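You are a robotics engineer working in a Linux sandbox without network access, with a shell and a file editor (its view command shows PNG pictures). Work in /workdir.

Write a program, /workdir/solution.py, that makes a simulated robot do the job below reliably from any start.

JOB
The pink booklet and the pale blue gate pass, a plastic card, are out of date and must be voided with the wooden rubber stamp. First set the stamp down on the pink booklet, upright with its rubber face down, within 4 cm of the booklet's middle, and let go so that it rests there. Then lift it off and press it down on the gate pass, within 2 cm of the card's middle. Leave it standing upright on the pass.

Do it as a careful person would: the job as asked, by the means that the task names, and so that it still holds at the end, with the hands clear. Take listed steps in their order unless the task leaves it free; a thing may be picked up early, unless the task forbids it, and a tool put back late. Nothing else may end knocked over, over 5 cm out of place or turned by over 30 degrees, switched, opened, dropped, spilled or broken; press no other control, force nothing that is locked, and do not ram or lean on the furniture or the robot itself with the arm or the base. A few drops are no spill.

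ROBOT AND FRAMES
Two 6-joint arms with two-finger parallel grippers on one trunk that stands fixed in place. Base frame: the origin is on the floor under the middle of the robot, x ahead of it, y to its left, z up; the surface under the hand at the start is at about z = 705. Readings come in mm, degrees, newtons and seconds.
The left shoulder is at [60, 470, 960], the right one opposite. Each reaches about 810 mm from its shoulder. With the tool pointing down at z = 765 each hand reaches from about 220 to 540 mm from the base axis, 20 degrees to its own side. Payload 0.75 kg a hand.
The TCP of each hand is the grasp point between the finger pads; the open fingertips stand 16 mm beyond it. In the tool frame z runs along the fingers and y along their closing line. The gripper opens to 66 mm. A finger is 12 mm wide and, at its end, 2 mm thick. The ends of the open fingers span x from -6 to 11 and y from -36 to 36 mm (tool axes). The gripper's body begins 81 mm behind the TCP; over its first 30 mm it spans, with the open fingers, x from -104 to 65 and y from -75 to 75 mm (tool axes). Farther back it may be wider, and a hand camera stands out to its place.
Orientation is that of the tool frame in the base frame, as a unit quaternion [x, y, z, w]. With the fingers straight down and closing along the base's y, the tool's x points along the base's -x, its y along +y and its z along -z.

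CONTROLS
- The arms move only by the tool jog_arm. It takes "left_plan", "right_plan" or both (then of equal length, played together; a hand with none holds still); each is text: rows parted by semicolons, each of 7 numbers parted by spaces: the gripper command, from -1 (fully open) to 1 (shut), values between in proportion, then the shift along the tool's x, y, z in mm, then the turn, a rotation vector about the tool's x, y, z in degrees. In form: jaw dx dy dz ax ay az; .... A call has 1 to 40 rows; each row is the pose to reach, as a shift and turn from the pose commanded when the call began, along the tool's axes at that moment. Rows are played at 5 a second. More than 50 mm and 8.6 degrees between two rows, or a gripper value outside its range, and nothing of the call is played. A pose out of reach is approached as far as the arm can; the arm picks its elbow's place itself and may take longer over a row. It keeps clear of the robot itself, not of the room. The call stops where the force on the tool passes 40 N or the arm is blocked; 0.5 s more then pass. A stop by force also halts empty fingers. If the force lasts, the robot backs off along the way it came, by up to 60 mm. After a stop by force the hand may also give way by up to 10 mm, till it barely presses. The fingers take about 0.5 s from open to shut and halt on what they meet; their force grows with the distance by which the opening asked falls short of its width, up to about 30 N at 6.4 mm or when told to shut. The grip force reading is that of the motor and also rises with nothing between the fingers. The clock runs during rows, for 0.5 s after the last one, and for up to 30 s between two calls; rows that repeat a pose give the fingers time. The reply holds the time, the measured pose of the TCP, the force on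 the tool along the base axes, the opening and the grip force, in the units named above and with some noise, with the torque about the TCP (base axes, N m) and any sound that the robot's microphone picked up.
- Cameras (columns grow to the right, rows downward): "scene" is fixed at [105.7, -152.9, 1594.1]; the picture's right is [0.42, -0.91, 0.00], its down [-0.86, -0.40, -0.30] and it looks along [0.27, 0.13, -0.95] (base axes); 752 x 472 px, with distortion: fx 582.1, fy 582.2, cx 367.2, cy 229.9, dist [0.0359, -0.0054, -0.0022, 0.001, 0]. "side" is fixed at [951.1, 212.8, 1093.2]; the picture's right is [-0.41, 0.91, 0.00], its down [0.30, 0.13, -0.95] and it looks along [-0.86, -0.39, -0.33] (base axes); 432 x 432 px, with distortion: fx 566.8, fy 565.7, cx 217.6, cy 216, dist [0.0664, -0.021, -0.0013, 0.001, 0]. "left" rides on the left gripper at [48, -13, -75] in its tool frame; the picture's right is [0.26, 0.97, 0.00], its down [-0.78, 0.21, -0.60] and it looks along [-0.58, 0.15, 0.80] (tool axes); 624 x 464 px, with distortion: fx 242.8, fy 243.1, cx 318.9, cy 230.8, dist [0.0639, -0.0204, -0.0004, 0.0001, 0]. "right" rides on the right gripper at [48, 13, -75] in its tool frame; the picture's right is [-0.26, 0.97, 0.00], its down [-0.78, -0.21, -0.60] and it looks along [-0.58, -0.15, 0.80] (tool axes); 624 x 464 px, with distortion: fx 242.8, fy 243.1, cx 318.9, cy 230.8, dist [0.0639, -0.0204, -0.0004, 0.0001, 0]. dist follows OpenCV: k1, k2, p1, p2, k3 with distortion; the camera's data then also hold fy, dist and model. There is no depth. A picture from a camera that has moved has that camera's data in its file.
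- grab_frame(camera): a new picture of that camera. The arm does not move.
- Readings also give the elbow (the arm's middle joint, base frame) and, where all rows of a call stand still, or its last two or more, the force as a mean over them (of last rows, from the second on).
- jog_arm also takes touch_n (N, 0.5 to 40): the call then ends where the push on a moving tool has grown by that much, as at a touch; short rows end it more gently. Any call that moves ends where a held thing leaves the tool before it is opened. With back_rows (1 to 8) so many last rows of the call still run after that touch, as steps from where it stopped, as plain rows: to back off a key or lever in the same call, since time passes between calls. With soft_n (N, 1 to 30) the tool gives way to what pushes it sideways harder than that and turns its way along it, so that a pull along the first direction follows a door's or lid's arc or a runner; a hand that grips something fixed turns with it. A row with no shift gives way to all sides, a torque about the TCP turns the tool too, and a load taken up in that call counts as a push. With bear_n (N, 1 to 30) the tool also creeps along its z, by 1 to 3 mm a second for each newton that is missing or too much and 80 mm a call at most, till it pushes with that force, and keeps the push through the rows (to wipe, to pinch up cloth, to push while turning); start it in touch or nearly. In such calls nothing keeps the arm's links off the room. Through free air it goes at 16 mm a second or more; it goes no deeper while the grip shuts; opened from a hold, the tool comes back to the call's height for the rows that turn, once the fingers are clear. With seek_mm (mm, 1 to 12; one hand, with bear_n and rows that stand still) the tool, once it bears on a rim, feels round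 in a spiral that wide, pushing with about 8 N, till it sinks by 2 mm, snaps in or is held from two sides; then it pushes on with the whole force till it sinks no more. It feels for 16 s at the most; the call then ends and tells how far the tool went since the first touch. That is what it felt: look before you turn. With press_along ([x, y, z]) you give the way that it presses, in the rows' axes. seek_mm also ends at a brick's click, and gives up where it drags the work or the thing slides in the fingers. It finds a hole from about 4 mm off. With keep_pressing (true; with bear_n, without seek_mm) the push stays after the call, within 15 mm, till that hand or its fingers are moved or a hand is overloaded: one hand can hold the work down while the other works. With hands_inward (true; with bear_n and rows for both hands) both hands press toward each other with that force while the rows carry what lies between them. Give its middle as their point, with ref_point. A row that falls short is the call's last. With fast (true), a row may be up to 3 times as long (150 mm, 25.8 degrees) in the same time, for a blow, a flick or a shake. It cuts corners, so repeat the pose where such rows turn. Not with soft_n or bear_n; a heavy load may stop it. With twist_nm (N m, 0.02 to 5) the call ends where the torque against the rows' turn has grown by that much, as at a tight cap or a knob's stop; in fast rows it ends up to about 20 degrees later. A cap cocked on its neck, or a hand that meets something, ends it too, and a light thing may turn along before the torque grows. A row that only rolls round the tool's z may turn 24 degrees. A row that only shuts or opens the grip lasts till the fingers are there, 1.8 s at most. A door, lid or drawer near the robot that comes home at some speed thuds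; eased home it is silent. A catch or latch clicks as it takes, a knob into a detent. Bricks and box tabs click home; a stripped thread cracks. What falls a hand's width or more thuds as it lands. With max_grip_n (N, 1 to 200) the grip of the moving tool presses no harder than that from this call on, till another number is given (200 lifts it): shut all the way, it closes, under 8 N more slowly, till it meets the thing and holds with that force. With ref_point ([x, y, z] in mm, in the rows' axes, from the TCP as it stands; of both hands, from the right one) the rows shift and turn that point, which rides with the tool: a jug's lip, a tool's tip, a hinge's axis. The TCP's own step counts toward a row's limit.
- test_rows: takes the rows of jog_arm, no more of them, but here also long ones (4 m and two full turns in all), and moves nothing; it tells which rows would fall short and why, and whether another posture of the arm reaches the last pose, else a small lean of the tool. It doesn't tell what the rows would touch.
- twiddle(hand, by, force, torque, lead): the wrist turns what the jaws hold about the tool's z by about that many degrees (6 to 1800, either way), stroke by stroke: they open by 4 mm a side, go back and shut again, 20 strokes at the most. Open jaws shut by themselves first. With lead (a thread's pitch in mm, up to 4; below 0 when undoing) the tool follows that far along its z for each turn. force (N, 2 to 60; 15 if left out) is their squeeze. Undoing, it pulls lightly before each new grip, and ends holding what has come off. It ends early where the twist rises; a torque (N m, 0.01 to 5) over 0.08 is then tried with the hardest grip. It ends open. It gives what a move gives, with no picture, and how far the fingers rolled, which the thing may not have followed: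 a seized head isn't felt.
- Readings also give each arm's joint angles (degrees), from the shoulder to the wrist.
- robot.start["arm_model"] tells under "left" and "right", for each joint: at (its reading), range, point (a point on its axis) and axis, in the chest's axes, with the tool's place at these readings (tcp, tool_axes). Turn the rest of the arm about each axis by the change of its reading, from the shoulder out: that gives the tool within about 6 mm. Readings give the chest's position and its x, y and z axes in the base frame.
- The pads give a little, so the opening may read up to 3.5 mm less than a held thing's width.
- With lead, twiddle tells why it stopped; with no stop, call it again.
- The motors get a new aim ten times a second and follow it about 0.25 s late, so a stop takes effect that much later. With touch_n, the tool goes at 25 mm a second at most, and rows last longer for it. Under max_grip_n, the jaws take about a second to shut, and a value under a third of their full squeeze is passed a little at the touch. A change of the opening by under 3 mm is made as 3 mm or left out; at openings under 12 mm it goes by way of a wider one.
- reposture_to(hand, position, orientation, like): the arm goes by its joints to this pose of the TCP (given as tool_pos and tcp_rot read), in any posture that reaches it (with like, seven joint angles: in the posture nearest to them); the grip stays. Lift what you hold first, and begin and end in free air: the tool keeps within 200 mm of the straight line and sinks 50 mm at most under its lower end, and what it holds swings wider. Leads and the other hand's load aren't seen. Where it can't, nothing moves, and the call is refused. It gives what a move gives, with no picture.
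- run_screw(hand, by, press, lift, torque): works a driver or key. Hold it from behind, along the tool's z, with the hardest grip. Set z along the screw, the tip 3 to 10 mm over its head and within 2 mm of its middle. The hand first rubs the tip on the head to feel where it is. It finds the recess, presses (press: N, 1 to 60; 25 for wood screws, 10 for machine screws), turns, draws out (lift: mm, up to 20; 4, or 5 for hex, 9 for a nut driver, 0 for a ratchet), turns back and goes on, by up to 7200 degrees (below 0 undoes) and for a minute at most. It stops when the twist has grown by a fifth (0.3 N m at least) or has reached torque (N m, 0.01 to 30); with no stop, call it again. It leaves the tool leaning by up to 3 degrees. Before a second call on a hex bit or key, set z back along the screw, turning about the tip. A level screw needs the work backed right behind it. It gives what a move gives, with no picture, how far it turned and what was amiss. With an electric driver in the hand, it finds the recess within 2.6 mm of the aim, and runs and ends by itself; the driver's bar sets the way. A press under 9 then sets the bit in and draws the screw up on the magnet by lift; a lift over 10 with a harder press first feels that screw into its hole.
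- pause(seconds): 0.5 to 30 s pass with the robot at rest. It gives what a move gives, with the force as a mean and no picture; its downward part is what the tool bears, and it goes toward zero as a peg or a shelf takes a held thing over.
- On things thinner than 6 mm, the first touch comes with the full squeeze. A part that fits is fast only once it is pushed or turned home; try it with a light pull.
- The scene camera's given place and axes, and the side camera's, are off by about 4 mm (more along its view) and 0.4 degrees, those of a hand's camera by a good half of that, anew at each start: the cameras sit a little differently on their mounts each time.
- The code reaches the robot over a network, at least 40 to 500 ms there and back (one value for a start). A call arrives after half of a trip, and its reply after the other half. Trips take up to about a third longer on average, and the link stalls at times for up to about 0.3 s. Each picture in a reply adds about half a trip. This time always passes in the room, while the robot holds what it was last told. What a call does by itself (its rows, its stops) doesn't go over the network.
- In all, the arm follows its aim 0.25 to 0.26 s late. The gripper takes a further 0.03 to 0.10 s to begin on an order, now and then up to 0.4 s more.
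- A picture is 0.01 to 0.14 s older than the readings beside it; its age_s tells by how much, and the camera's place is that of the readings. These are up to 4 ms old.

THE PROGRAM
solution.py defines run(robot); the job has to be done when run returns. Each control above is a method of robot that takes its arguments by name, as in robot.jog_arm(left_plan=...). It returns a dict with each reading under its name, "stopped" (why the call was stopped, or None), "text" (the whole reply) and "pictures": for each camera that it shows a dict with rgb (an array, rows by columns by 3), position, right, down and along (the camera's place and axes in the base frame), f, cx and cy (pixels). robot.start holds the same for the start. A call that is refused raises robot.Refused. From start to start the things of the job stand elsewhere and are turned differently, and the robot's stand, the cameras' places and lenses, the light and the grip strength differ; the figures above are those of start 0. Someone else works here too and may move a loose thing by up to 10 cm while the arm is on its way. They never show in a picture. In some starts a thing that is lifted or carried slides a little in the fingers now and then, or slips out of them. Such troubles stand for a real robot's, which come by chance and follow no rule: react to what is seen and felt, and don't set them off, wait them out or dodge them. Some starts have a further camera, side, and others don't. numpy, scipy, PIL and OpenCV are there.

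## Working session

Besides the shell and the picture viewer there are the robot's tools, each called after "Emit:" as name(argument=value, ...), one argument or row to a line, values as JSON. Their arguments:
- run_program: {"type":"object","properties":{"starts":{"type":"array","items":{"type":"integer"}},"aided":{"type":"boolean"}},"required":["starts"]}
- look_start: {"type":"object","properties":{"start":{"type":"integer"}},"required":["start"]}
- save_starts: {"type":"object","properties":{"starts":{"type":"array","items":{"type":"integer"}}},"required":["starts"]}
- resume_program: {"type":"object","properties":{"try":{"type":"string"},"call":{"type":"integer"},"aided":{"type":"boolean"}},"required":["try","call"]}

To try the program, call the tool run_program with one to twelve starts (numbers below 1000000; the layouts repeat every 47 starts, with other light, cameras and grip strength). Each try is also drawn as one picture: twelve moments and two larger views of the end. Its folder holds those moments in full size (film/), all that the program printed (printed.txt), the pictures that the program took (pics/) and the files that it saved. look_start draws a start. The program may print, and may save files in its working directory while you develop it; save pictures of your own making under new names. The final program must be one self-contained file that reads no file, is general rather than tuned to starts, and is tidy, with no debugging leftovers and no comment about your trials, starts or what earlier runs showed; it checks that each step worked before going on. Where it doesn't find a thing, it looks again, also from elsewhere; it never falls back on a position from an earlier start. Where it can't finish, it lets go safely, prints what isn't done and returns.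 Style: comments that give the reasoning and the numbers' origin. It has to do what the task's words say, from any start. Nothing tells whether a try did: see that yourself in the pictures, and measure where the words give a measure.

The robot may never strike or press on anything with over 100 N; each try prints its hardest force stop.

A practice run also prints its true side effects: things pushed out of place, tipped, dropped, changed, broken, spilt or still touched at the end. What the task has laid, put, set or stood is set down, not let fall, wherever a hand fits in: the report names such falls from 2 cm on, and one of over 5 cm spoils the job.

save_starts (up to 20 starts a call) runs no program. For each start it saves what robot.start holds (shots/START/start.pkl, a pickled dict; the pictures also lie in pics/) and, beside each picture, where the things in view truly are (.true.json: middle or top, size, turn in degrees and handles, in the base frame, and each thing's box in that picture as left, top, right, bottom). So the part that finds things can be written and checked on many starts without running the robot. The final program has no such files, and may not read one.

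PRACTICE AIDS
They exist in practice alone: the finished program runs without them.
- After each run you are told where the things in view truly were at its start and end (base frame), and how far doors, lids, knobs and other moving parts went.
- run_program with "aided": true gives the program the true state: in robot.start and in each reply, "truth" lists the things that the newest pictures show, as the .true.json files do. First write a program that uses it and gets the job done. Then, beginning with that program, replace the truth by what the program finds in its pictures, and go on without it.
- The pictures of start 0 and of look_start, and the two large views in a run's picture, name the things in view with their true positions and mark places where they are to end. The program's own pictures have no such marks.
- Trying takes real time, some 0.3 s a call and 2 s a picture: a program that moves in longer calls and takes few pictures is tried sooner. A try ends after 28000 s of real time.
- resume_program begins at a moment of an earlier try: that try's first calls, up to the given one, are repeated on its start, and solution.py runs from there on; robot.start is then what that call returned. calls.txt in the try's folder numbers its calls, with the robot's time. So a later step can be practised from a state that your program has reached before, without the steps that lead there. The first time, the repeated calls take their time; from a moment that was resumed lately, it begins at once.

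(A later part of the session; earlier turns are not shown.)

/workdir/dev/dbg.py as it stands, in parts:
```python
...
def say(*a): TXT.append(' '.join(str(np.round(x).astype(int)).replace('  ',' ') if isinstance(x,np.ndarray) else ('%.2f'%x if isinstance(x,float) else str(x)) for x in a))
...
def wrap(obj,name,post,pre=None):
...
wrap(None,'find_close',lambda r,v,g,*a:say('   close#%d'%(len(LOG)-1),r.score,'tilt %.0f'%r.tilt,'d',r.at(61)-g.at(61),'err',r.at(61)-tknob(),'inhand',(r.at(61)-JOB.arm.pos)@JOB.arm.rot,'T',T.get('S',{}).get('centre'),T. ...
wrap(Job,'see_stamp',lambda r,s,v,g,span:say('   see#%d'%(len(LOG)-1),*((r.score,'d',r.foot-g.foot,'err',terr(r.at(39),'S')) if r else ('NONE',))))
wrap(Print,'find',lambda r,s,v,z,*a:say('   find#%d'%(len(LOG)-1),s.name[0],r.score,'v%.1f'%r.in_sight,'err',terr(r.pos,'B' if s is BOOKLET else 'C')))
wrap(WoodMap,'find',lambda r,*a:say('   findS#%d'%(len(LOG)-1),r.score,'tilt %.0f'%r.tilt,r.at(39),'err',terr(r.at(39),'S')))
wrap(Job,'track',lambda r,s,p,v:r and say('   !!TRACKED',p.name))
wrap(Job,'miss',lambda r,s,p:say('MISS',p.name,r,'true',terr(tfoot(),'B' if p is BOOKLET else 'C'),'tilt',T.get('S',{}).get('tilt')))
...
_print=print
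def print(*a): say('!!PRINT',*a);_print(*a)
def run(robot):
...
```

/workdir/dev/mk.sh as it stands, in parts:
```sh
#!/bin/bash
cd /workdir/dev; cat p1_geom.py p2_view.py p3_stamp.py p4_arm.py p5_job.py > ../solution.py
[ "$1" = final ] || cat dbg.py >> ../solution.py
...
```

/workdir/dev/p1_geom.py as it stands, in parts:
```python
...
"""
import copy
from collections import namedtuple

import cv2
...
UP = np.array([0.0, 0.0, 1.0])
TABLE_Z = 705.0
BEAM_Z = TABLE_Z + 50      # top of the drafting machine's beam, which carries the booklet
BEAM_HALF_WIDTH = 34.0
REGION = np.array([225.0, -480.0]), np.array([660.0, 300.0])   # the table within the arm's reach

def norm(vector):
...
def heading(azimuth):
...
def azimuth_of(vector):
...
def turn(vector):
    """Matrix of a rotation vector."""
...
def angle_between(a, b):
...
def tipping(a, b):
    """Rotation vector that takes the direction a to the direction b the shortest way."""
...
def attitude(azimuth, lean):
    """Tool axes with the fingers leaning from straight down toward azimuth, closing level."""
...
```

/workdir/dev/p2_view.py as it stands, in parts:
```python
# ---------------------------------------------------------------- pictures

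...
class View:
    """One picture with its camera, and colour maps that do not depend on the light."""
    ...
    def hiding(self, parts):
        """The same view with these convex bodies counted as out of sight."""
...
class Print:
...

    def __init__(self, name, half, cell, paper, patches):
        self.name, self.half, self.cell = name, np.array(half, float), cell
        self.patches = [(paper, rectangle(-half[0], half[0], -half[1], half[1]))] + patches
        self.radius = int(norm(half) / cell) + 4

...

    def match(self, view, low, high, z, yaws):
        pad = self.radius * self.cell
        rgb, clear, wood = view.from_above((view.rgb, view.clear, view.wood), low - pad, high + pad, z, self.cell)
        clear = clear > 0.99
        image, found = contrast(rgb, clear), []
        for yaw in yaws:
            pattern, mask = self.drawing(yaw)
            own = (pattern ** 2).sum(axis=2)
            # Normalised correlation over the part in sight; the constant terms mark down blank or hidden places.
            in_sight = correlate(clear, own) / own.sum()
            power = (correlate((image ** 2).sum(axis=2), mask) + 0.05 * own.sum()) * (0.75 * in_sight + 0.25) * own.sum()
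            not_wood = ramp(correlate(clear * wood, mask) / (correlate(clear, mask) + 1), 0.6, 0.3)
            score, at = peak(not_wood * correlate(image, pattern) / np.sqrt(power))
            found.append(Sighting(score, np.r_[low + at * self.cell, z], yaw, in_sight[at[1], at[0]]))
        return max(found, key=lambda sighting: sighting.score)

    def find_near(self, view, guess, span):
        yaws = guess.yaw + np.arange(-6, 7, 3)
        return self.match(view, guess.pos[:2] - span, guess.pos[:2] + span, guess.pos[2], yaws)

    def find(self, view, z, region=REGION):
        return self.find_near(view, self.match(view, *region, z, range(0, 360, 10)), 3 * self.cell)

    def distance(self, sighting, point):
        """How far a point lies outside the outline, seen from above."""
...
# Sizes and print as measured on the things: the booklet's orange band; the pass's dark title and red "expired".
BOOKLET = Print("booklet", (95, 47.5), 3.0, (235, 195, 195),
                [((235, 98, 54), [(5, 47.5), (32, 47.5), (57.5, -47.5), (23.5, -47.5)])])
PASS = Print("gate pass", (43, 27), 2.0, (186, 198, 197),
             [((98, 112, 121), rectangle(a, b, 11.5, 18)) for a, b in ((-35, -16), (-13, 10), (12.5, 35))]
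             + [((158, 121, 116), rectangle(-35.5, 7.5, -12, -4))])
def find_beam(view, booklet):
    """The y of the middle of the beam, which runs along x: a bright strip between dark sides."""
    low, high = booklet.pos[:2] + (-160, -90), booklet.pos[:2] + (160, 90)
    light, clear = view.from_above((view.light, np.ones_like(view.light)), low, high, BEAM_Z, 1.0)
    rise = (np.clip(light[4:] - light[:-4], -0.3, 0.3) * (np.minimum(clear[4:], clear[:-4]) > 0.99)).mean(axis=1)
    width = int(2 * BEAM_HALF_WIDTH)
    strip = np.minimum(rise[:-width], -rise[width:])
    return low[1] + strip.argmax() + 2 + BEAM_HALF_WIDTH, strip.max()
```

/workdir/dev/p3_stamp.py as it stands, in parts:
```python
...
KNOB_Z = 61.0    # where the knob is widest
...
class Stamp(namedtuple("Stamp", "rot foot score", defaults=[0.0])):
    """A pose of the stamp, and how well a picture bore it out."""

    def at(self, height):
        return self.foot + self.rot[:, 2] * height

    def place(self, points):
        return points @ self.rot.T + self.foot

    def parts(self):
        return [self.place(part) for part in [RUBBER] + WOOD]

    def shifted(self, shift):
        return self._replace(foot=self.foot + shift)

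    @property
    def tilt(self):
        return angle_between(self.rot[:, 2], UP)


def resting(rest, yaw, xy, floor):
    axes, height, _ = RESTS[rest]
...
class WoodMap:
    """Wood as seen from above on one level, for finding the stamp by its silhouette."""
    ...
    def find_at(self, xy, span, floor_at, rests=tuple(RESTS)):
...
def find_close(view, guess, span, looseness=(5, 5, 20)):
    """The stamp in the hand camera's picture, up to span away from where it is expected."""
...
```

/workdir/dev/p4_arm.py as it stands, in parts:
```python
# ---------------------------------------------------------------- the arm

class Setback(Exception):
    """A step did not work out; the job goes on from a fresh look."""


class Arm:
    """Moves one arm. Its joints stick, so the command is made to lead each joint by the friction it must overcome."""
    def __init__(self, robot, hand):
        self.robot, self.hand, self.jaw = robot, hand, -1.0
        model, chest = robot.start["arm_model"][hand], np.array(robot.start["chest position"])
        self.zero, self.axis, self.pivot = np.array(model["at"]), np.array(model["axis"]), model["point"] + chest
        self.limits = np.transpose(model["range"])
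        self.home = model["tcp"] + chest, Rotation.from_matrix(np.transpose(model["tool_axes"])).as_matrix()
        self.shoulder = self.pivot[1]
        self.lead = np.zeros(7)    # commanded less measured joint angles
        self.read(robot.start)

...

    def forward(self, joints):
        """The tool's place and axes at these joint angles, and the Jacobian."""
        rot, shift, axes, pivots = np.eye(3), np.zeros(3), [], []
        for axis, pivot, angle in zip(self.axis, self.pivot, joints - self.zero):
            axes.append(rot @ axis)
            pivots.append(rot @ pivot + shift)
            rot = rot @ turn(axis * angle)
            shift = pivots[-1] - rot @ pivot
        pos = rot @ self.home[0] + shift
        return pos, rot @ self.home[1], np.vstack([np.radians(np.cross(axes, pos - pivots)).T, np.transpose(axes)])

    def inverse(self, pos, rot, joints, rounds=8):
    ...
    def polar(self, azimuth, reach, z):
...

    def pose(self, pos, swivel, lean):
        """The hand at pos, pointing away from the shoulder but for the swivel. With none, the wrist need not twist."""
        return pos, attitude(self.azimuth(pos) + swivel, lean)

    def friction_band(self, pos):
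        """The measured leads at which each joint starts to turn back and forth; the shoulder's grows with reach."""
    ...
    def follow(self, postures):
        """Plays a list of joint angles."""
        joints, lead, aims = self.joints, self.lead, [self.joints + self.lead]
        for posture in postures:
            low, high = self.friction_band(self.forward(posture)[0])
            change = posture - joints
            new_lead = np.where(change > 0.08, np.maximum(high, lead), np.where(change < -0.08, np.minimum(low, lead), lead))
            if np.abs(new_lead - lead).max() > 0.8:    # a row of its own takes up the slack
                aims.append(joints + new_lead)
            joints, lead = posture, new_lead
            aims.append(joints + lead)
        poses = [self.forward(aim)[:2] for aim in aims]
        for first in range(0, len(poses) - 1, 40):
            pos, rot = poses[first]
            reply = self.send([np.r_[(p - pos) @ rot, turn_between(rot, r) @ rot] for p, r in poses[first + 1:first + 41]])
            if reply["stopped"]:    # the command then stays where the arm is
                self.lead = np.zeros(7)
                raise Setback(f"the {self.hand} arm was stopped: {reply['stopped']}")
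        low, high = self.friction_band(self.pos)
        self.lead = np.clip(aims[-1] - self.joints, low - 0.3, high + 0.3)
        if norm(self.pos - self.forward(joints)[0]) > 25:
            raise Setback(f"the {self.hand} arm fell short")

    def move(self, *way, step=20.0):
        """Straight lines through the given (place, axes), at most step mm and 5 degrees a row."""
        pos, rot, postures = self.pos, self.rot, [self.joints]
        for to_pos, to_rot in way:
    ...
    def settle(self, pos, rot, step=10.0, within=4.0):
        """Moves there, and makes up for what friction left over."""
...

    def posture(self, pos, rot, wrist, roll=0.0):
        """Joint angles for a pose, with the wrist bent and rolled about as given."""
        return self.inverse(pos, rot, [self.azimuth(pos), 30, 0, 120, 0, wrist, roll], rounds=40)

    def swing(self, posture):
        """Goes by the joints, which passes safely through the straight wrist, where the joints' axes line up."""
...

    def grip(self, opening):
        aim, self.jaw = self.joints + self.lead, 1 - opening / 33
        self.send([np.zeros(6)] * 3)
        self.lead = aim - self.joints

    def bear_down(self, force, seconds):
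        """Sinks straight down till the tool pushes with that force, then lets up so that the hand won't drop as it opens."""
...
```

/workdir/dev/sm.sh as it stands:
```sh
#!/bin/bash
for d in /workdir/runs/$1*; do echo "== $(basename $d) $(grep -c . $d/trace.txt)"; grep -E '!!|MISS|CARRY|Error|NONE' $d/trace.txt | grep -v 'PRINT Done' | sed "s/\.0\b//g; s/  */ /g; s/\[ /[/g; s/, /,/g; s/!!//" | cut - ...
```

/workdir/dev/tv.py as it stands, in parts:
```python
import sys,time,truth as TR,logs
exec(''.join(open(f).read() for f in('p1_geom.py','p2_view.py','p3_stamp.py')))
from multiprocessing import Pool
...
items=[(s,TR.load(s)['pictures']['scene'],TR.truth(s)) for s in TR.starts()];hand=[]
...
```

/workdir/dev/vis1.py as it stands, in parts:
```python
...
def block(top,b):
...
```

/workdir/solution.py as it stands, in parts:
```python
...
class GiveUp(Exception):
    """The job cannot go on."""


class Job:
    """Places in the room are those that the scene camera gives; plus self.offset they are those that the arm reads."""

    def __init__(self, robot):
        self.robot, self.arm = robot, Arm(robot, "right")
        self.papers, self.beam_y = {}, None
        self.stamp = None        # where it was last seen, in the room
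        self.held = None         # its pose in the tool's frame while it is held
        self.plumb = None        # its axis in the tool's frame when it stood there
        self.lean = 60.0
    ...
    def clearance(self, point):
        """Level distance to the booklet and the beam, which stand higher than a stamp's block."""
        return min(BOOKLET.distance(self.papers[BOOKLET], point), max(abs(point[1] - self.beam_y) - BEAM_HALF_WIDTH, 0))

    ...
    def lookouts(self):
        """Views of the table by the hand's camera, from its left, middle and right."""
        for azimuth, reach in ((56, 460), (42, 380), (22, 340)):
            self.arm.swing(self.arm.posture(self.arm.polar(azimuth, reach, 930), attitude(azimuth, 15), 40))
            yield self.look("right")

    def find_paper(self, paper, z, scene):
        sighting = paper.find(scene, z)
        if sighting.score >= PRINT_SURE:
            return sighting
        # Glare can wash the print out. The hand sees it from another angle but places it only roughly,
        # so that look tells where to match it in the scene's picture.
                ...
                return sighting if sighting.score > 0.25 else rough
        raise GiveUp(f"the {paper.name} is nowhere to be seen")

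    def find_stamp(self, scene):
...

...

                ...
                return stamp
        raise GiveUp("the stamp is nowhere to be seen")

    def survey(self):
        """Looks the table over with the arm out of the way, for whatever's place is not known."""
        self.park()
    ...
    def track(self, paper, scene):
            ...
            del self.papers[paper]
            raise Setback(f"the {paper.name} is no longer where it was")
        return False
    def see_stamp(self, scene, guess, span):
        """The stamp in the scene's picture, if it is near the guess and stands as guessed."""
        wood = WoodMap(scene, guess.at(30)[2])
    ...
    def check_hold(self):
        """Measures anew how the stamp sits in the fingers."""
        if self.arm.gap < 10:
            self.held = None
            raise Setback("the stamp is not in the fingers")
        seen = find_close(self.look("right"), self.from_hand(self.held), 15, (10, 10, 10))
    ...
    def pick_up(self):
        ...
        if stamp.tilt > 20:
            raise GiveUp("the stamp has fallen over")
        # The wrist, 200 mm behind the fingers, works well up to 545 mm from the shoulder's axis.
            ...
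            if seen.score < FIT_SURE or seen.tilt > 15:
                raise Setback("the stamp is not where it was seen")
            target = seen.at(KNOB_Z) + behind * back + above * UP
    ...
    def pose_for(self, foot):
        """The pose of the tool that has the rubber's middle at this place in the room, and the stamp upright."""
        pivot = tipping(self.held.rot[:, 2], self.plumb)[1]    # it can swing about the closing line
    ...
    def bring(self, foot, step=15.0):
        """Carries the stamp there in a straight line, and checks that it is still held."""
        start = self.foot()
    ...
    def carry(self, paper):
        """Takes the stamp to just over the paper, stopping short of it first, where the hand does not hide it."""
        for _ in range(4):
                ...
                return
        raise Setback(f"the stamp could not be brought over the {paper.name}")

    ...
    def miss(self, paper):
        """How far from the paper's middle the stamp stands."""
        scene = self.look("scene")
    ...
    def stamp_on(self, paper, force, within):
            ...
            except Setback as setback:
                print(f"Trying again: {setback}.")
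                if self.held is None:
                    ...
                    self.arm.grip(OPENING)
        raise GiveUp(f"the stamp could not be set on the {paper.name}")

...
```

```bash
cd /workdir/dev; cp p4_arm.py p4_old.txt; cp p5_job.py p5_old.txt; python3 - <<'EOF'
import re
s=open('p4_arm.py').read()
s=s.replace('''# ---------------------------------------------------------------- the arm

''','''# ---------------------------------------------------------------- the arm

OPENING = 54.0       # 11 mm clear on each side of the knob
STAND_OFF = 75.0     # the hand looks at the stamp from this far behind it


''')
s=s.replace('''        self.limits = np.transpose(model["range"])\n''','')
s=s.replace('''    def pose(self, pos, swivel, lean):
        """The hand at pos, pointing away from the shoulder but for the swivel. With none, the wrist need not twist."""
        return pos, attitude(self.azimuth(pos) + swivel, lean)
''','''    def swivel(self, pos):
        """How far the leaning hand must turn out of the arm's plane to keep off the robot's slab, at pos and behind it."""
        for swivel in range(0, 150, 2):
            pointing = self.azimuth(pos) + swivel
            least_x = np.interp(pointing, (30, 110, 135), (340, 225, 205))    # as test_rows gives it near the table
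            if pos[0] - STAND_OFF * max(heading(pointing)[0], 0) > least_x + 15 or pointing > 135:
                break
        return swivel

    def backward(self, pos):
        return -heading(self.azimuth(pos) + self.swivel(pos))

    def pose(self, pos, lean, behind=0.0, above=0.0):
        """The hand at pos or drawn back from it. Where it can, it points away from the shoulder, so the wrist need not twist."""
        place = pos + behind * self.backward(pos) + above * UP
        return place, attitude(self.azimuth(place) + self.swivel(pos), lean)
''')
s=s.replace('''                raise Setback(f"the {self.hand} arm was stopped: {reply['stopped']}")
        low, high = self.friction_band(self.pos)
        self.lead = np.clip(aims[-1] - self.joints, low - 0.3, high + 0.3)
        if norm(self.pos - self.forward(joints)[0]) > 25:
            raise Setback(f"the {self.hand} arm fell short")
''','''                raise Setback(f"the {self.hand} arm was stopped: {reply['stopped']}")
        self.note_aim(aims[-1])
        if norm(self.pos - self.forward(joints)[0]) > 25:
            raise Setback(f"the {self.hand} arm fell short")

    def note_aim(self, aim):
        low, high = self.friction_band(self.pos)
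        self.lead = np.clip(aim - self.joints, low - 0.3, high + 0.3)
''')
a=s.index('    def posture(self');b=s.index('    def grip(self')
s=s[:a]+'''    def swing(self, pos, rot, wrist=-40.0, roll=0.0):
        """Goes there by the joints, with the wrist bent and rolled about as given. That may pass the straight wrist."""
        posture = self.inverse(pos, rot, [self.azimuth(pos), 30, 0, 120, 0, wrist, roll], rounds=40)
        try:
            reply = self.robot.reposture_to(hand=self.hand, position=pos.tolist(), like=posture.tolist(),
                                            orientation=Rotation.from_matrix(rot).as_quat().tolist())
        except self.robot.Refused as refusal:
            raise Setback(f"the {self.hand} arm cannot get there: {refusal}")
        self.read(reply)
        self.note_aim(self.joints if reply["stopped"] else self.inverse(pos, rot, self.joints))
        if reply["stopped"]:
            raise Setback(f"the {self.hand} arm was stopped: {reply['stopped']}")

'''+s[b:]
open('p4_arm.py','w').write(s)
s=open('p2_view.py').read()
s=s.replace("return low[1] + strip.argmax() + 2 + BEAM_HALF_WIDTH, strip.max()","return low[1] + strip.argmax() + 2 + BEAM_HALF_WIDTH")
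s=s.replace('''    def __init__(self, name, half, cell, paper, patches):
        self.name, self.half, self.cell = name, np.array(half, float), cell''','''    def __init__(self, name, half, z, cell, paper, patches):
        self.name, self.half, self.z, self.cell = name, np.array(half, float), z, cell''')
s=s.replace('def match(self, view, low, high, z, yaws):','def match(self, view, low, high, yaws):').replace('low - pad, high + pad, z, self.cell)','low - pad, high + pad, self.z, self.cell)').replace('np.r_[low + at * self.cell, z]','np.r_[low + at * self.cell, self.z]')
s=s.replace('guess.pos[:2] + span, guess.pos[2], yaws)','guess.pos[:2] + span, yaws)')
s=s.replace('''    def find(self, view, z, region=REGION):
        return self.find_near(view, self.match(view, *region, z, range(0, 360, 10)), 3 * self.cell)''','''    def find(self, view, region=REGION):
        return self.find_near(view, self.match(view, *region, range(0, 360, 10)), 3 * self.cell)''')
s=s.replace('(95, 47.5), 3.0,','(95, 47.5), BEAM_Z + 2, 3.0,').replace('(43, 27), 2.0,','(43, 27), TABLE_Z + 1, 2.0,')
open('p2_view.py','w').write(s)
s=open('p1_geom.py').read()
s=s.replace('np.array([225.0, -480.0])','np.array([195.0, -480.0])')
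open('p1_geom.py','w').write(s)
EOF
cat > p5_job.py <<'EOF'
# ---------------------------------------------------------------- the job

CARRY = 22.0         # the rubber's height over what it passes: clear of it, yet no great fall
LOOK_DOWN = 50.0     # this far over the knob, no part of the hand can meet a standing stamp
LEEWAY = 55.0        # the stamp's block reaches 35 mm from its axis; the rest is for errors of place
PRINT_SURE, STAMP_SURE, FIT_SURE = 0.55, 0.68, 0.3    # matches with the wrong thing score less


class GiveUp(Exception):
    """The job cannot go on."""


class Job:
    """Places in the room are those that the scene camera gives; plus self.offset they are those that the arm reads."""

    def __init__(self, robot):
        self.robot, self.arm = robot, Arm(robot, "right")
        self.papers, self.beam_y = {}, None
        self.missing = set()     # papers that are gone from where they were last seen
        self.stamp = None        # where it was last seen standing free, in the room
        self.held = None         # its pose in the tool's frame while it is held
        self.plumb = None        # its axis in the tool's frame when it stood there
        self.lean = 60.0
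        self.offset = np.zeros(3)

    def look(self, camera):
        return View(self.robot.grab_frame(camera=camera)["pictures"][camera])

    # ---- the lie of the land

    def clearance(self, point):
        """Level distance to the booklet and the beam, which stand higher than a stamp's block."""
        return min(BOOKLET.distance(self.papers[BOOKLET], point), max(abs(point[1] - self.beam_y) - BEAM_HALF_WIDTH, 0))

    def floor_at(self, xy):
        return TABLE_Z if self.clearance(np.r_[xy, 0]) > 0 else BOOKLET.z

    def goal(self, paper):
        middle = self.papers[paper].pos
        if paper is BOOKLET:
            # It overhangs the beam and would tip under a load there: aim over the beam, a little toward the robot.
            return middle + (-12, np.clip(self.beam_y - middle[1], -17, 17), 0)
        # The pass may lie partly under the booklet, which the fingers would then push: keep a little away.
        shift = np.clip(30 - self.clearance(middle), 0, 6)
        return max((middle + shift * heading(a) for a in range(0, 360, 30)), key=self.clearance)

    def gate(self, low):
        """The place on the way from a point of the table to the booklet where the stamp can rise or sink clear of that."""
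        booklet, back = self.goal(BOOKLET), self.arm.backward(low + self.offset)
        start = next((p for p in np.linspace(low, low + 240 * back, 60) if self.clearance(p) >= LEEWAY), low)
        return next(p for p in np.linspace(start, booklet, 120) if self.clearance(p) < LEEWAY)

    # ---- looking

    def park_left(self):
        left = Arm(self.robot, "left")
        azimuth = left.azimuth(left.pos)
        # Up, in and then aside: the books in the magazine file stand up to z = 1060.
        left.move((left.polar(azimuth, left.reach(left.pos), 1140), attitude(azimuth, 30)),
                  (left.polar(azimuth, 380, 1150), attitude(azimuth, 20)),
                  (left.polar(-5, 300, 1150), attitude(-5, 10)), step=30)

    def rise(self):
        if self.arm.pos[2] < 880:
            self.arm.move((np.r_[self.arm.pos[:2], 900], self.arm.rot))

    def park(self):
        """Takes the hand out of the scene camera's way."""
        self.rise()
        self.arm.swing(self.arm.polar(5, 380, 920), attitude(5, 55))

    def lookouts(self):
        """Views of the table by the hand's camera, from its left, middle and right."""
        for azimuth, reach in ((56, 460), (42, 380), (22, 340)):
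            self.arm.swing(self.arm.polar(azimuth, reach, 930), attitude(azimuth, 15), wrist=40)
            yield self.look("right")

    def find_paper(self, paper, scene):
        sighting = paper.find(scene)
        if sighting.score >= PRINT_SURE:
            return sighting
        # Glare can wash the print out. The hand sees it from another angle but places it only roughly,
        # so that look tells where to match it in the scene's picture.
        for view in self.lookouts():
            rough = paper.find(view)
            if rough.score >= PRINT_SURE:
                sighting = paper.find_near(scene, rough, 45)
                return sighting if sighting.score > 0.25 else rough._replace(score=0.0)
        raise Setback(f"the {paper.name} is nowhere to be seen")

    def find_stamp(self, scene):
        for view in itertools.chain([scene], self.lookouts()):
            stamp = WoodMap(view, TABLE_Z + 30).find(self.floor_at, self.beam_y + 60)   # beyond lie brown bin bags
            if stamp.score >= STAMP_SURE:
                return stamp
        raise Setback("the stamp is nowhere to be seen")

    def survey(self, wanted):
        """Looks the table over with the arm out of the way, for whatever's place is not known."""
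        self.park()
        scene = self.look("scene")
        self.track(scene)
        for paper in BOOKLET, PASS:
            if paper not in self.papers or paper in self.missing & {wanted}:
                self.papers[paper] = self.find_paper(paper, scene)
                self.missing.discard(paper)
            if self.beam_y is None:
                self.beam_y = find_beam(scene, self.papers[BOOKLET])
        if self.held is None:
            self.stamp = self.find_stamp(scene)

    def track(self, scene):
        """Keeps up with the papers, as somebody may move them. The arm may hide part of them."""
        for paper, last in self.papers.items():
            there = best = paper.find_near(scene, last, 3)
            if there.score < 0.8 * last.score:
                best = paper.find(scene, (last.pos[:2] - 125, last.pos[:2] + 125))
            if best.score >= PRINT_SURE and best.in_sight > 0.4 and best.score > min(there.score + 0.1, last.score):
                self.papers[paper] = best
                self.missing.discard(paper)
            elif there.in_sight > 0.5 and there.score < 0.4 * last.score:
                self.missing.add(paper)

    def see_stamp(self, scene, guess):
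        """The stamp in the scene's picture, if it is near the guess and stands as guessed."""
        wood = WoodMap(scene, guess.at(30)[2])
        # From one look to the next the hand's error changes by 12 mm at most: a match farther off must be a good one.
        for span, least in (18, 0.6), (60, 0.76):
            stamp = max((wood.match(guess._replace(rot=turn(UP * yaw) @ guess.rot), span, 0.2) for yaw in range(-12, 13, 4)),
                        key=lambda s: s.score)
            if stamp.score >= least and norm(stamp.foot - guess.foot) < span:
                return stamp
        return None

    def in_hand(self, stamp):
        return Stamp(self.arm.rot.T @ stamp.rot, (stamp.foot - self.arm.pos) @ self.arm.rot)

    def from_hand(self, held):
        return Stamp(self.arm.rot @ held.rot, self.arm.rot @ held.foot + self.arm.pos)

    def check_hold(self):
        """Measures anew how the stamp sits in the fingers."""
        if not self.arm.holding:
            raise Setback("the stamp is not in the fingers")
        seen = find_close(self.look("right"), self.from_hand(self.held), 15, (10, 10, 10))
        if seen.score >= FIT_SURE:
            self.held = self.in_hand(seen)

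    def sight_held(self):
        """Sees the held stamp and the papers in one picture."""
        scene, read = self.look("scene"), self.from_hand(self.held)
        seen = self.see_stamp(scene, read.shifted(-self.offset))
        if seen:    # the fingers hide part of it, so the last measure keeps some weight
            self.offset += 0.7 * (read.foot - seen.foot - self.offset)
        self.track(scene.hiding(read.shifted(-self.offset).parts()))

    # ---- handling

    def approach(self):
        """Brings the open hand to behind the stamp, and makes sure that nobody has moved that meanwhile."""
        arm, knob = self.arm, self.stamp.at(KNOB_Z) + self.offset
        if norm(arm.pos - arm.pose(knob, self.lean, STAND_OFF, LOOK_DOWN)[0]) < 40:
            return
        self.rise()
        arm.swing(*arm.pose(knob, self.lean, STAND_OFF, LOOK_DOWN + 70))
        arm.move(arm.pose(knob, self.lean, STAND_OFF, LOOK_DOWN))
        scene = self.look("scene")
        seen = WoodMap(scene, self.stamp.at(30)[2]).find_at(knob[:2], 120, self.floor_at, ["upright"])
        if seen.score >= STAMP_SURE:
            if norm(seen.foot - self.stamp.foot) > 30:
                raise Setback("the stamp has been moved")
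            self.stamp = seen

    def pick_up(self):
        arm = self.arm
        if self.stamp.tilt > 20:
            raise GiveUp("the stamp has fallen over")
        # The wrist, 200 mm behind the fingers, works well up to 545 mm from the shoulder's axis.
        needed = np.degrees(np.arcsin(np.clip((arm.reach(self.goal(BOOKLET)) - 545) / 200, 0, 1)))
        self.lean = float(np.clip(needed, 60, 66))
        arm.jaw = 1 - OPENING / 33
        self.approach()
        seen = self.stamp.shifted(self.offset)
        for span, behind, above in ((50, 42, 6), (15, 0, 0), (10, 0, 0)):
            seen = find_close(self.look("right"), seen, span)
            if seen.score < FIT_SURE or seen.tilt > 15 or norm(seen.foot - self.stamp.foot) > 65:
                raise Setback("the stamp is not where it was seen")
            pos, rot = arm.pose(seen.at(KNOB_Z), self.lean, behind, above)
            if norm(pos - arm.pos) > 4.5:
                arm.settle(pos, rot, within=4 + behind / 15)
        self.offset = seen.foot - self.stamp.foot
        self.plumb = arm.rot.T @ seen.rot[:, 2]
        arm.grip(0)
        self.held = self.in_hand(seen)
        self.check_hold()

    def foot(self):
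        return self.from_hand(self.held).foot - self.offset

    def pose_for(self, foot):
        """The pose of the tool that has the rubber's middle at this place in the room, and the stamp upright."""
        pivot = tipping(self.held.rot[:, 2], self.plumb)[1]    # it can swing about the closing line
        lean = np.clip(self.lean + pivot, 50, 70) if abs(pivot) > 5 else self.lean
        _, rot = self.arm.pose(foot + self.offset, lean)
        return self.arm.pose(foot + self.offset - rot @ self.held.foot, lean)

    def bring(self, foot, step=15.0):
        """Carries the stamp there in a straight line, and checks that it is still held."""
        start = self.foot()
        count = int(norm(foot - start) / 35) + 1
        self.arm.move(*(self.pose_for(start + (foot - start) * (i + 1) / count) for i in range(count)), step=step)
        self.check_hold()

    def next_stop(self, goal):
        """Where the stamp goes next on its way to just over the goal. It keeps low and changes level beside the booklet."""
        here = self.foot()
        level = BOOKLET.z if here[2] > BOOKLET.z - 10 else TABLE_Z
        if here[2] < level + CARRY / 2:
            return np.r_[here[:2], level + CARRY]
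        if abs(goal[2] - level) > 20:
            gate = self.gate(here if level < goal[2] else goal)
            goal = np.r_[gate[:2], level] if norm((gate - here)[:2]) > 12 else np.r_[here[:2], goal[2]]
        way = goal + CARRY * UP - here
        return here + way / np.ceil(norm(way) / 130 + 1e-6)    # in stages, with a look after each

    def is_over(self, goal, within):
        way = goal + CARRY * UP - self.foot()
        return norm(way[:2]) < within and abs(way[2]) < 15

    def carry(self, paper):
        """Takes the stamp to just over the paper, stopping short of it first, where the hand does not hide it."""
        goal = self.goal(paper)
        short = np.clip(self.arm.reach(goal) - 260, 40, 90) if norm(self.foot() - goal) > 40 else 0
        for _ in range(20):
            self.bring(self.next_stop(goal + short * self.arm.backward(goal + self.offset)))
            self.sight_held()
            if paper in self.missing:
                raise Setback(f"the {paper.name} is no longer where it was")
            goal = self.goal(paper)
            if self.is_over(goal, 10):
                return
            if self.is_over(goal + short * self.arm.backward(goal + self.offset), 30):
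                short = 0
        raise Setback(f"the stamp could not be brought over the {paper.name}")

    def set_down(self, place, force):
        """Presses the stamp onto the place below it, lets go, draws back and sees that it stands."""
        arm = self.arm
        # The wrist bends under the push, which slides the stamp outward.
        aim = place + 0.3 * force * arm.backward(place + self.offset)
        self.bring(aim + 10 * UP, 6)
        arm.move(self.pose_for(aim), step=3)
        arm.bear_down(force, 3)
        self.check_hold()
        seen, lean = self.from_hand(self.held), angle_between(arm.rot[:, 2], -UP)
        self.offset[2] = seen.foot[2] - place[2]
        arm.grip(OPENING)
        self.held = None
        arm.move(arm.pose(arm.pos, lean, 35, 8), arm.pose(arm.pos, lean, STAND_OFF, LOOK_DOWN), step=10)
        self.robot.pause(seconds=2)
        seen = find_close(self.look("right"), seen, 20)
        if seen.score < FIT_SURE or seen.tilt > 15:
            raise Setback("the stamp does not stand where it was set")
        self.stamp = seen.shifted(-self.offset)

    def miss(self, paper):
        """How far from the paper's middle the stamp stands."""
        scene = self.look("scene")
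        upright = resting("upright", azimuth_of(self.stamp.rot[:, 0]), self.stamp.foot[:2], paper.z)
        self.stamp = self.see_stamp(scene, upright) or upright
        self.track(scene.hiding(self.stamp.parts()))
        if paper in self.missing:
            raise Setback(f"the {paper.name} is no longer where it was")
        return norm(self.stamp.foot - self.papers[paper].pos)

    def stamp_on(self, paper, force, within):
        for _ in range(7):
            try:
                if self.stamp is None or paper in self.missing:
                    self.survey(paper)
                if self.held is None:
                    self.pick_up()
                self.carry(paper)
                self.set_down(self.goal(paper), force)
                miss = self.miss(paper)
                print(f"The stamp stands {miss:.0f} mm from the middle of the {paper.name}.")
                if miss <= within:
                    return
            except Setback as setback:
                print(f"Trying again: {setback}.")
                if not self.arm.holding:
                    self.held = self.stamp = None
                    self.arm.grip(OPENING)
        raise GiveUp(f"the stamp could not be set on the {paper.name}")

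    def let_go(self):
        """Stands a stamp that is still held where it was taken from, or else on what lies below, and clears the hand."""
        try:
            if self.arm.holding:
                for _ in range(12):
                    if self.is_over(self.stamp.foot, 10):
                        break
                    self.bring(self.next_stop(self.stamp.foot))
                self.set_down(self.stamp.foot, 3)
        except Setback:
            if self.arm.holding:
                self.arm.bear_down(3, 8)
            self.arm.grip(OPENING)
        self.rise()


def run(robot):
    job = Job(robot)
    # The task allows 40 and 20 mm; the rest is for the error of the measure.
    steps = [(BOOKLET, 3, 33), (PASS, 12, 14)]
    try:
        job.park_left()
        while steps:
            job.stamp_on(*steps[0])
            del steps[0]
    except (GiveUp, Setback) as why:
        print(f"Not stamped: the {' and the '.join(paper.name for paper, _, _ in steps)}, as {why}.")
    try:
        job.let_go()
    except Setback as why:
        print(f"The hand could not be drawn clear: {why}.")
EOF
python3 - <<'EOF'
s=open('p4_arm.py').read()
s=s.replace('''    def forward(self, joints):''','''    @property
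    def holding(self):
        """Whether the fingers are shut on the knob, which is 32 mm wide."""
        return self.jaw == 1 and self.gap > 18

    def forward(self, joints):''')
open('p4_arm.py','w').write(s)
s=open('p1_geom.py').read()
s=s.replace('import copy\n','import copy\nimport itertools\n')
open('p1_geom.py','w').write(s)
s=open('dbg.py').read()
s=s.replace("lambda r,s,v,g,span:","lambda r,s,v,g:").replace("lambda r,s,v,z,*a:say('   find#","lambda r,s,v,*a:say('   find#")
s=s.replace("wrap(Job,'track',lambda r,s,p,v:r and say('   !!TRACKED',p.name))","""def _pre(s,v): ST['p']=dict(s.papers)
def _post(r,s,v):
    for p in s.papers:
        if norm(s.papers[p].pos-ST['p'][p].pos)>6: say('   !!TRACKED',p.name,s.papers[p].pos-ST['p'][p].pos)
    if s.missing: say('   !!MISSING',[p.name for p in s.missing])
wrap(Job,'track',_post,_pre)""")
s=s.replace("say('!!PRINT',*a)","say('PRINT' if 'stands' in a[0] and 'mm' in a[0] else '!!PRINT',*a)")
open('dbg.py','w').write(s)
EOF
sed -i 's/MISS|CARRY|Error|NONE/MISS |Error/' sm.sh; ./mk.sh; grep -n "find(\|find_beam" tv.py | head
```

```text
957 ../solution.py
11:    cv2.setNumThreads(1);s,p,T=it;t=T['rubber stamp'];z=t['foot_top_z'][0];r=WoodMap(View(p),z+30).find(lambda xy:z)
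14:    s,p,T=it;b=Sighting(1,np.array(T['pink booklet']['centre'],float),T['pink booklet']['yaw'],1);v=View(p);b=BOOKLET.find_near(v,b,18);y,q=find_beam(v,b)
17:    cv2.setNumThreads(1);s,p,T=it;r=F.find(View(p),z);e=norm((r.pos-T[n]['centre'])[:2]);return e<20,r.score,'%s: %.2f e%.0f'%(s,r.score,e)
```

Emit:
run_program(
  starts=[74,108,103,107],
  aided=true,
)

```text
start 74: the program ran to its end; ended at 124 s after 81 calls; force stops 0; side effects: none; picture: runs/015_start74/film.png
truly, at the start (base frame, mm): rubber stamp middle [230.0, -14.0, 744.0], turned -90.0 degrees; pink booklet middle [388.0, 84.0, 756.0], turned -138.0 degrees; expired gate pass middle [382.0, -25.0, 706.0], turned -120.0 degrees; sketch book middle [418.0, 262.0, 883.0], turned -91.0 degrees; rural architecture book middle [424.0, 290.0, 860.0], turned -91.0 degrees; stove catalogue middle [428.0, 303.0, 858.0], turned -91.0 degrees; ironwork catalogue middle [431.0, 314.0, 855.0], turned -91.0 degrees; roof light catalogue middle [433.0, 326.0, 853.0], turned -91.0 degrees; stair catalogue middle [426.0, 338.0, 860.0], turned -91.0 degrees; casement catalogue middle [431.0, 346.0, 858.0], turned -91.0 degrees; magazine file middle [418.0, 303.0, 862.0], turned -91.0 degrees; bin bag roll middle [282.0, 198.0, 738.0], turned -93.0 degrees; bin bag roll tail middle [245.0, 302.0, 710.0], its own corners [[206.0, 367.0, 705.0], [199.0, 247.0, 710.0], [284.0, 242.0, 708.0], [290.0, 362.0, 705.0]], 96% lying open; filled bin bag middle [615.0, -165.0, 781.0]; drafting machine beam middle [588.0, 108.0, 740.0], slid to 0.0 (shut -420.0, open 20.0); drawing lamp upper arm middle [733.0, -9.0, 1080.0], turned to -0.0 degrees (shut -5.0, open 35.0)
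truly, at the end (base frame, mm): rubber stamp middle [383.0, -25.0, 745.0], turned -163.0 degrees; pink booklet middle [392.0, 89.0, 756.0], turned -140.0 degrees; expired gate pass middle [382.0, -25.0, 706.0], turned -120.0 degrees; stair catalogue middle [426.0, 338.0, 860.0], turned -91.0 degrees; casement catalogue middle [431.0, 346.0, 858.0], turned -91.0 degrees; filled bin bag middle [615.0, -165.0, 781.0]; roof light catalogue middle [433.0, 326.0, 853.0], turned -91.0 degrees; sketch book middle [418.0, 262.0, 883.0], turned -91.0 degrees; ironwork catalogue middle [431.0, 314.0, 855.0], turned -91.0 degrees; stove catalogue middle [428.0, 303.0, 858.0], turned -91.0 degrees; rural architecture book middle [424.0, 290.0, 860.0], turned -91.0 degrees; bin bag roll middle [282.0, 198.0, 738.0], turned -93.0 degrees; drafting machine beam middle [588.0, 108.0, 740.0], slid to -0.1 (shut -420.0, open 20.0); magazine file middle [418.0, 303.0, 862.0], turned -91.0 degrees; folded drafting arm protractor head middle [432.0, 615.0, 766.0], turned to -0.0 degrees (shut -45.0, open 45.0); drafting tape middle [530.0, -415.0, 714.0], turned -90.0 degrees
truly, parts that move: drafting machine beam slides from -420 (shut) to 20 (open) mm: 0 at the start, -0.1 to 0 on the way, -0.1 at the end; drawing lamp upper arm turns from -5 (shut) to 35 (open) degrees: -0 at the start, -0 to -0 on the way, -0 at the end; folded drafting arm protractor head turns from -45 (shut) to 45 (open) degrees: -0 at the start, -0 to -0 on the way, -0 at the end; calculator clear key slides from 0 (shut) to 3 (open) mm: -0 at the start, -0 to -0 on the way, -0 at the end; calculator one key slides from 0 (shut) to 3 (open) mm: -0 at the start, -0 to -0 on the way, -0 at the end; calculator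 four key slides from 0 (shut) to 3 (open) mm: -0 at the start, -0 to -0 on the way, -0 at the end; calculator zero key slides from 0 (shut) to 3 (open) mm: -0 at the start, -0 to -0 on the way, -0 at the end; calculator two key slides from 0 (shut) to 3 (open) mm: -0 at the start, -0 to -0 on the way, -0 at the end
The stamp stands 27 mm from the middle of the booklet.
The stamp stands 2 mm from the middle of the gate pass.

start 108: the program ran to its end; ended at 150 s after 129 calls; force stops 0; side effects: none; picture: runs/015_start108/film.png
truly, at the start (base frame, mm): rubber stamp middle [326.0, -170.0, 744.0], turned -90.0 degrees; pink booklet middle [388.0, 84.0, 756.0], turned -138.0 degrees; expired gate pass middle [279.0, -63.0, 706.0], turned -136.0 degrees; sketch book middle [418.0, 262.0, 883.0], turned -91.0 degrees; rural architecture book middle [424.0, 290.0, 860.0], turned -91.0 degrees; stove catalogue middle [428.0, 303.0, 858.0], turned -91.0 degrees; bin bag roll middle [282.0, 198.0, 738.0], turned -93.0 degrees; ironwork catalogue middle [431.0, 314.0, 855.0], turned -91.0 degrees; magazine file middle [418.0, 303.0, 862.0], turned -91.0 degrees; roof light catalogue middle [433.0, 326.0, 853.0], turned -91.0 degrees; stair catalogue middle [426.0, 338.0, 860.0], turned -91.0 degrees; casement catalogue middle [431.0, 346.0, 858.0], turned -91.0 degrees; drafting machine beam middle [588.0, 108.0, 740.0], slid to 0.0 (shut -420.0, open 20.0); filled bin bag middle [615.0, -165.0, 781.0]; drafting tape middle [530.0, -415.0, 714.0], turned -90.0 degrees; bin bag roll tail middle [245.0, 302.0, 710.0], its own corners [[206.0, 367.0, 705.0], [199.0, 247.0, 710.0], [284.0, 242.0, 708.0], [290.0, 362.0, 705.0]], 96% lying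 open
truly, at the end (base frame, mm): rubber stamp middle [281.0, -64.0, 745.0], turned -78.0 degrees; pink booklet middle [382.0, 89.0, 756.0], turned -139.0 degrees; expired gate pass middle [279.0, -63.0, 706.0], turned -136.0 degrees; stair catalogue middle [426.0, 338.0, 860.0], turned -91.0 degrees; casement catalogue middle [431.0, 346.0, 858.0], turned -91.0 degrees; roof light catalogue middle [433.0, 326.0, 853.0], turned -91.0 degrees; sketch book middle [418.0, 262.0, 883.0], turned -91.0 degrees; ironwork catalogue middle [431.0, 314.0, 855.0], turned -91.0 degrees; stove catalogue middle [428.0, 303.0, 858.0], turned -91.0 degrees; rural architecture book middle [424.0, 290.0, 860.0], turned -91.0 degrees; filled bin bag middle [615.0, -165.0, 781.0]; magazine file middle [418.0, 303.0, 862.0], turned -91.0 degrees; bin bag roll middle [282.0, 198.0, 738.0], turned -93.0 degrees; drafting tape middle [530.0, -415.0, 714.0], turned -90.0 degrees; drafting machine beam middle [588.0, 109.0, 740.0], slid to -0.2 (shut -420.0, open 20.0)
truly, parts that move: drafting machine beam slides from -420 (shut) to 20 (open) mm: 0 at the start, -0.2 to 0 on the way, -0.2 at the end; calculator clear key slides from 0 (shut) to 3 (open) mm: -0 at the start, -0 to -0 on the way, -0 at the end; calculator one key slides from 0 (shut) to 3 (open) mm: -0 at the start, -0 to -0 on the way, -0 at the end; calculator four key slides from 0 (shut) to 3 (open) mm: -0 at the start, -0 to -0 on the way, -0 at the end; calculator zero key slides from 0 (shut) to 3 (open) mm: -0 at the start, -0 to -0 on the way, -0 at the end; calculator two key slides from 0 (shut) to 3 (open) mm: -0 at the start, -0 to -0 on the way, -0 at the end; calculator seven key slides from 0 (shut)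 to 3 (open) mm: -0 at the start, -0 to -0 on the way, -0 at the end; calculator five key slides from 0 (shut) to 3 (open) mm: -0 at the start, -0 to -0 on the way, -0 at the end
Trying again: the stamp does not stand where it was set.
The stamp stands 24 mm from the middle of the booklet.
Trying again: the right arm was stopped: stopped in row 3 (right hand): the held thing left the tool; the commanded pose is now the measured one.
The stamp stands 2 mm from the middle of the gate pass.

start 103: the program ran to its end; ended at 97 s after 85 calls; force stops 0; side effects: none; picture: runs/015_start103/film.png
truly, at the start (base frame, mm): rubber stamp middle [461.0, -172.0, 744.0], turned -90.0 degrees; pink booklet middle [438.0, 34.0, 756.0], turned -138.0 degrees; expired gate pass middle [385.0, -258.0, 706.0], turned 132.0 degrees; sketch book middle [468.0, 212.0, 883.0], turned -91.0 degrees; bin bag roll middle [332.0, 148.0, 738.0], turned -93.0 degrees; drafting tape middle [580.0, -465.0, 714.0], turned -90.0 degrees; magazine file middle [468.0, 253.0, 862.0], turned -91.0 degrees; roof light catalogue middle [483.0, 276.0, 853.0], turned -91.0 degrees; stair catalogue middle [476.0, 288.0, 860.0], turned -91.0 degrees; filled bin bag middle [665.0, -215.0, 781.0]; casement catalogue middle [481.0, 296.0, 858.0], turned -91.0 degrees; bin bag roll tail middle [295.0, 252.0, 710.0], its own corners [[255.0, 317.0, 705.0], [249.0, 197.0, 710.0], [334.0, 192.0, 708.0], [340.0, 312.0, 705.0]], 96% lying open; drafting machine beam middle [638.0, 58.0, 740.0], slid to 0.0 (shut -420.0, open 20.0); clutch pencil middle [590.0, -620.0, 710.0], turned 2.0 degrees; clutch pencil middle [590.0, -650.0, 710.0], turned -3.0 degrees; calculator clear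 key middle [540.0, -717.0, 722.0], slid to -0.0 (shut 0.0, open 3.0)
truly, at the end (base frame, mm): rubber stamp middle [384.0, -262.0, 745.0], turned -67.0 degrees; pink booklet middle [439.0, 35.0, 756.0], turned -138.0 degrees; expired gate pass middle [385.0, -258.0, 706.0], turned 132.0 degrees; stair catalogue middle [476.0, 288.0, 860.0], turned -91.0 degrees; casement catalogue middle [481.0, 296.0, 858.0], turned -91.0 degrees; filled bin bag middle [665.0, -215.0, 781.0]; roof light catalogue middle [483.0, 276.0, 853.0], turned -91.0 degrees; sketch book middle [468.0, 212.0, 883.0], turned -91.0 degrees; magazine file middle [468.0, 253.0, 862.0], turned -91.0 degrees; folded drafting arm protractor head middle [482.0, 565.0, 766.0], turned to -0.0 degrees (shut -45.0, open 45.0)
truly, parts that move: drafting machine beam slides from -420 (shut) to 20 (open) mm: 0 at the start, 0 to 0 on the way, 0 at the end; calculator clear key slides from 0 (shut) to 3 (open) mm: -0 at the start, -0 to -0 on the way, -0 at the end; folded drafting arm protractor head turns from -45 (shut) to 45 (open) degrees: -0 at the start, -0 to -0 on the way, -0 at the end; calculator zero key slides from 0 (shut) to 3 (open) mm: -0 at the start, -0 to -0 on the way, -0 at the end; calculator two key slides from 0 (shut) to 3 (open) mm: -0 at the start, -0 to -0 on the way, -0 at the end; calculator equals key slides from 0 (shut) to 3 (open) mm: -0 at the start, -0 to -0 on the way, -0 at the end; calculator three key slides from 0 (shut) to 3 (open) mm: -0 at the start, -0 to -0 on the way, -0 at the end; drawing lamp upper arm turns from -5 (shut) to 35 (open) degrees: -0 at the start, -0 to -0 on the way, -0 at the end
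The stamp stands 21 mm from the middle of the booklet.
The stamp stands 4 mm from the middle of the gate pass.

start 107: the program ran to its end; ended at 98 s after 85 calls; force stops 0; side effects: none; picture: runs/015_start107/film.png
truly, at the start (base frame, mm): rubber stamp middle [452.0, -182.0, 744.0], turned -90.0 degrees; pink booklet middle [438.0, 84.0, 756.0], turned -138.0 degrees; expired gate pass middle [347.0, -152.0, 706.0], turned 113.0 degrees; sketch book middle [468.0, 263.0, 883.0], turned -91.0 degrees; garden catalogue middle [475.0, 276.0, 868.0], turned -91.0 degrees; rural architecture book middle [474.0, 290.0, 860.0], turned -91.0 degrees; bin bag roll middle [332.0, 198.0, 738.0], turned -93.0 degrees; stove catalogue middle [478.0, 303.0, 858.0], turned -91.0 degrees; ironwork catalogue middle [481.0, 314.0, 855.0], turned -91.0 degrees; filled bin bag middle [665.0, -165.0, 781.0]; roof light catalogue middle [483.0, 326.0, 853.0], turned -91.0 degrees; stair catalogue middle [476.0, 338.0, 860.0], turned -91.0 degrees; magazine file middle [468.0, 303.0, 862.0], turned -91.0 degrees; casement catalogue middle [481.0, 346.0, 858.0], turned -91.0 degrees; drafting tape middle [580.0, -415.0, 714.0], turned -90.0 degrees; eraser middle [560.0, -485.0, 711.0], turned -20.0 degrees
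truly, at the end (base frame, mm): rubber stamp middle [345.0, -154.0, 745.0], turned -67.0 degrees; pink booklet middle [440.0, 86.0, 756.0], turned -138.0 degrees; expired gate pass middle [347.0, -152.0, 706.0], turned 113.0 degrees; stair catalogue middle [476.0, 338.0, 860.0], turned -91.0 degrees; casement catalogue middle [481.0, 346.0, 858.0], turned -91.0 degrees; sketch book middle [468.0, 263.0, 883.0], turned -91.0 degrees; roof light catalogue middle [483.0, 326.0, 853.0], turned -91.0 degrees; ironwork catalogue middle [481.0, 314.0, 855.0], turned -91.0 degrees; stove catalogue middle [478.0, 303.0, 858.0], turned -91.0 degrees; rural architecture book middle [474.0, 290.0, 860.0], turned -91.0 degrees; garden catalogue middle [475.0, 276.0, 868.0], turned -91.0 degrees; filled bin bag middle [665.0, -165.0, 781.0]; drafting tape middle [580.0, -415.0, 714.0], turned -90.0 degrees; magazine file middle [468.0, 303.0, 862.0], turned -91.0 degrees; eraser middle [560.0, -485.0, 711.0], turned -20.0 degrees; folded drafting arm protractor head middle [482.0, 615.0, 766.0], turned to -0.0 degrees (shut -45.0, open 45.0)
truly, parts that move: folded drafting arm protractor head turns from -45 (shut) to 45 (open) degrees: -0 at the start, -0 to -0 on the way, -0 at the end; calculator clear key slides from 0 (shut) to 3 (open) mm: -0 at the start, -0 to -0 on the way, -0 at the end; calculator one key slides from 0 (shut) to 3 (open) mm: -0 at the start, -0 to -0 on the way, -0 at the end; calculator zero key slides from 0 (shut) to 3 (open) mm: -0 at the start, -0 to -0 on the way, -0 at the end; calculator four key slides from 0 (shut) to 3 (open) mm: -0 at the start, -0 to -0 on the way, -0 at the end; drafting machine beam slides from -420 (shut) to 20 (open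) mm: 0 at the start, -0.1 to 0 on the way, -0 at the end
The stamp stands 20 mm from the middle of the booklet.
The stamp stands 2 mm from the middle of the gate pass.
```

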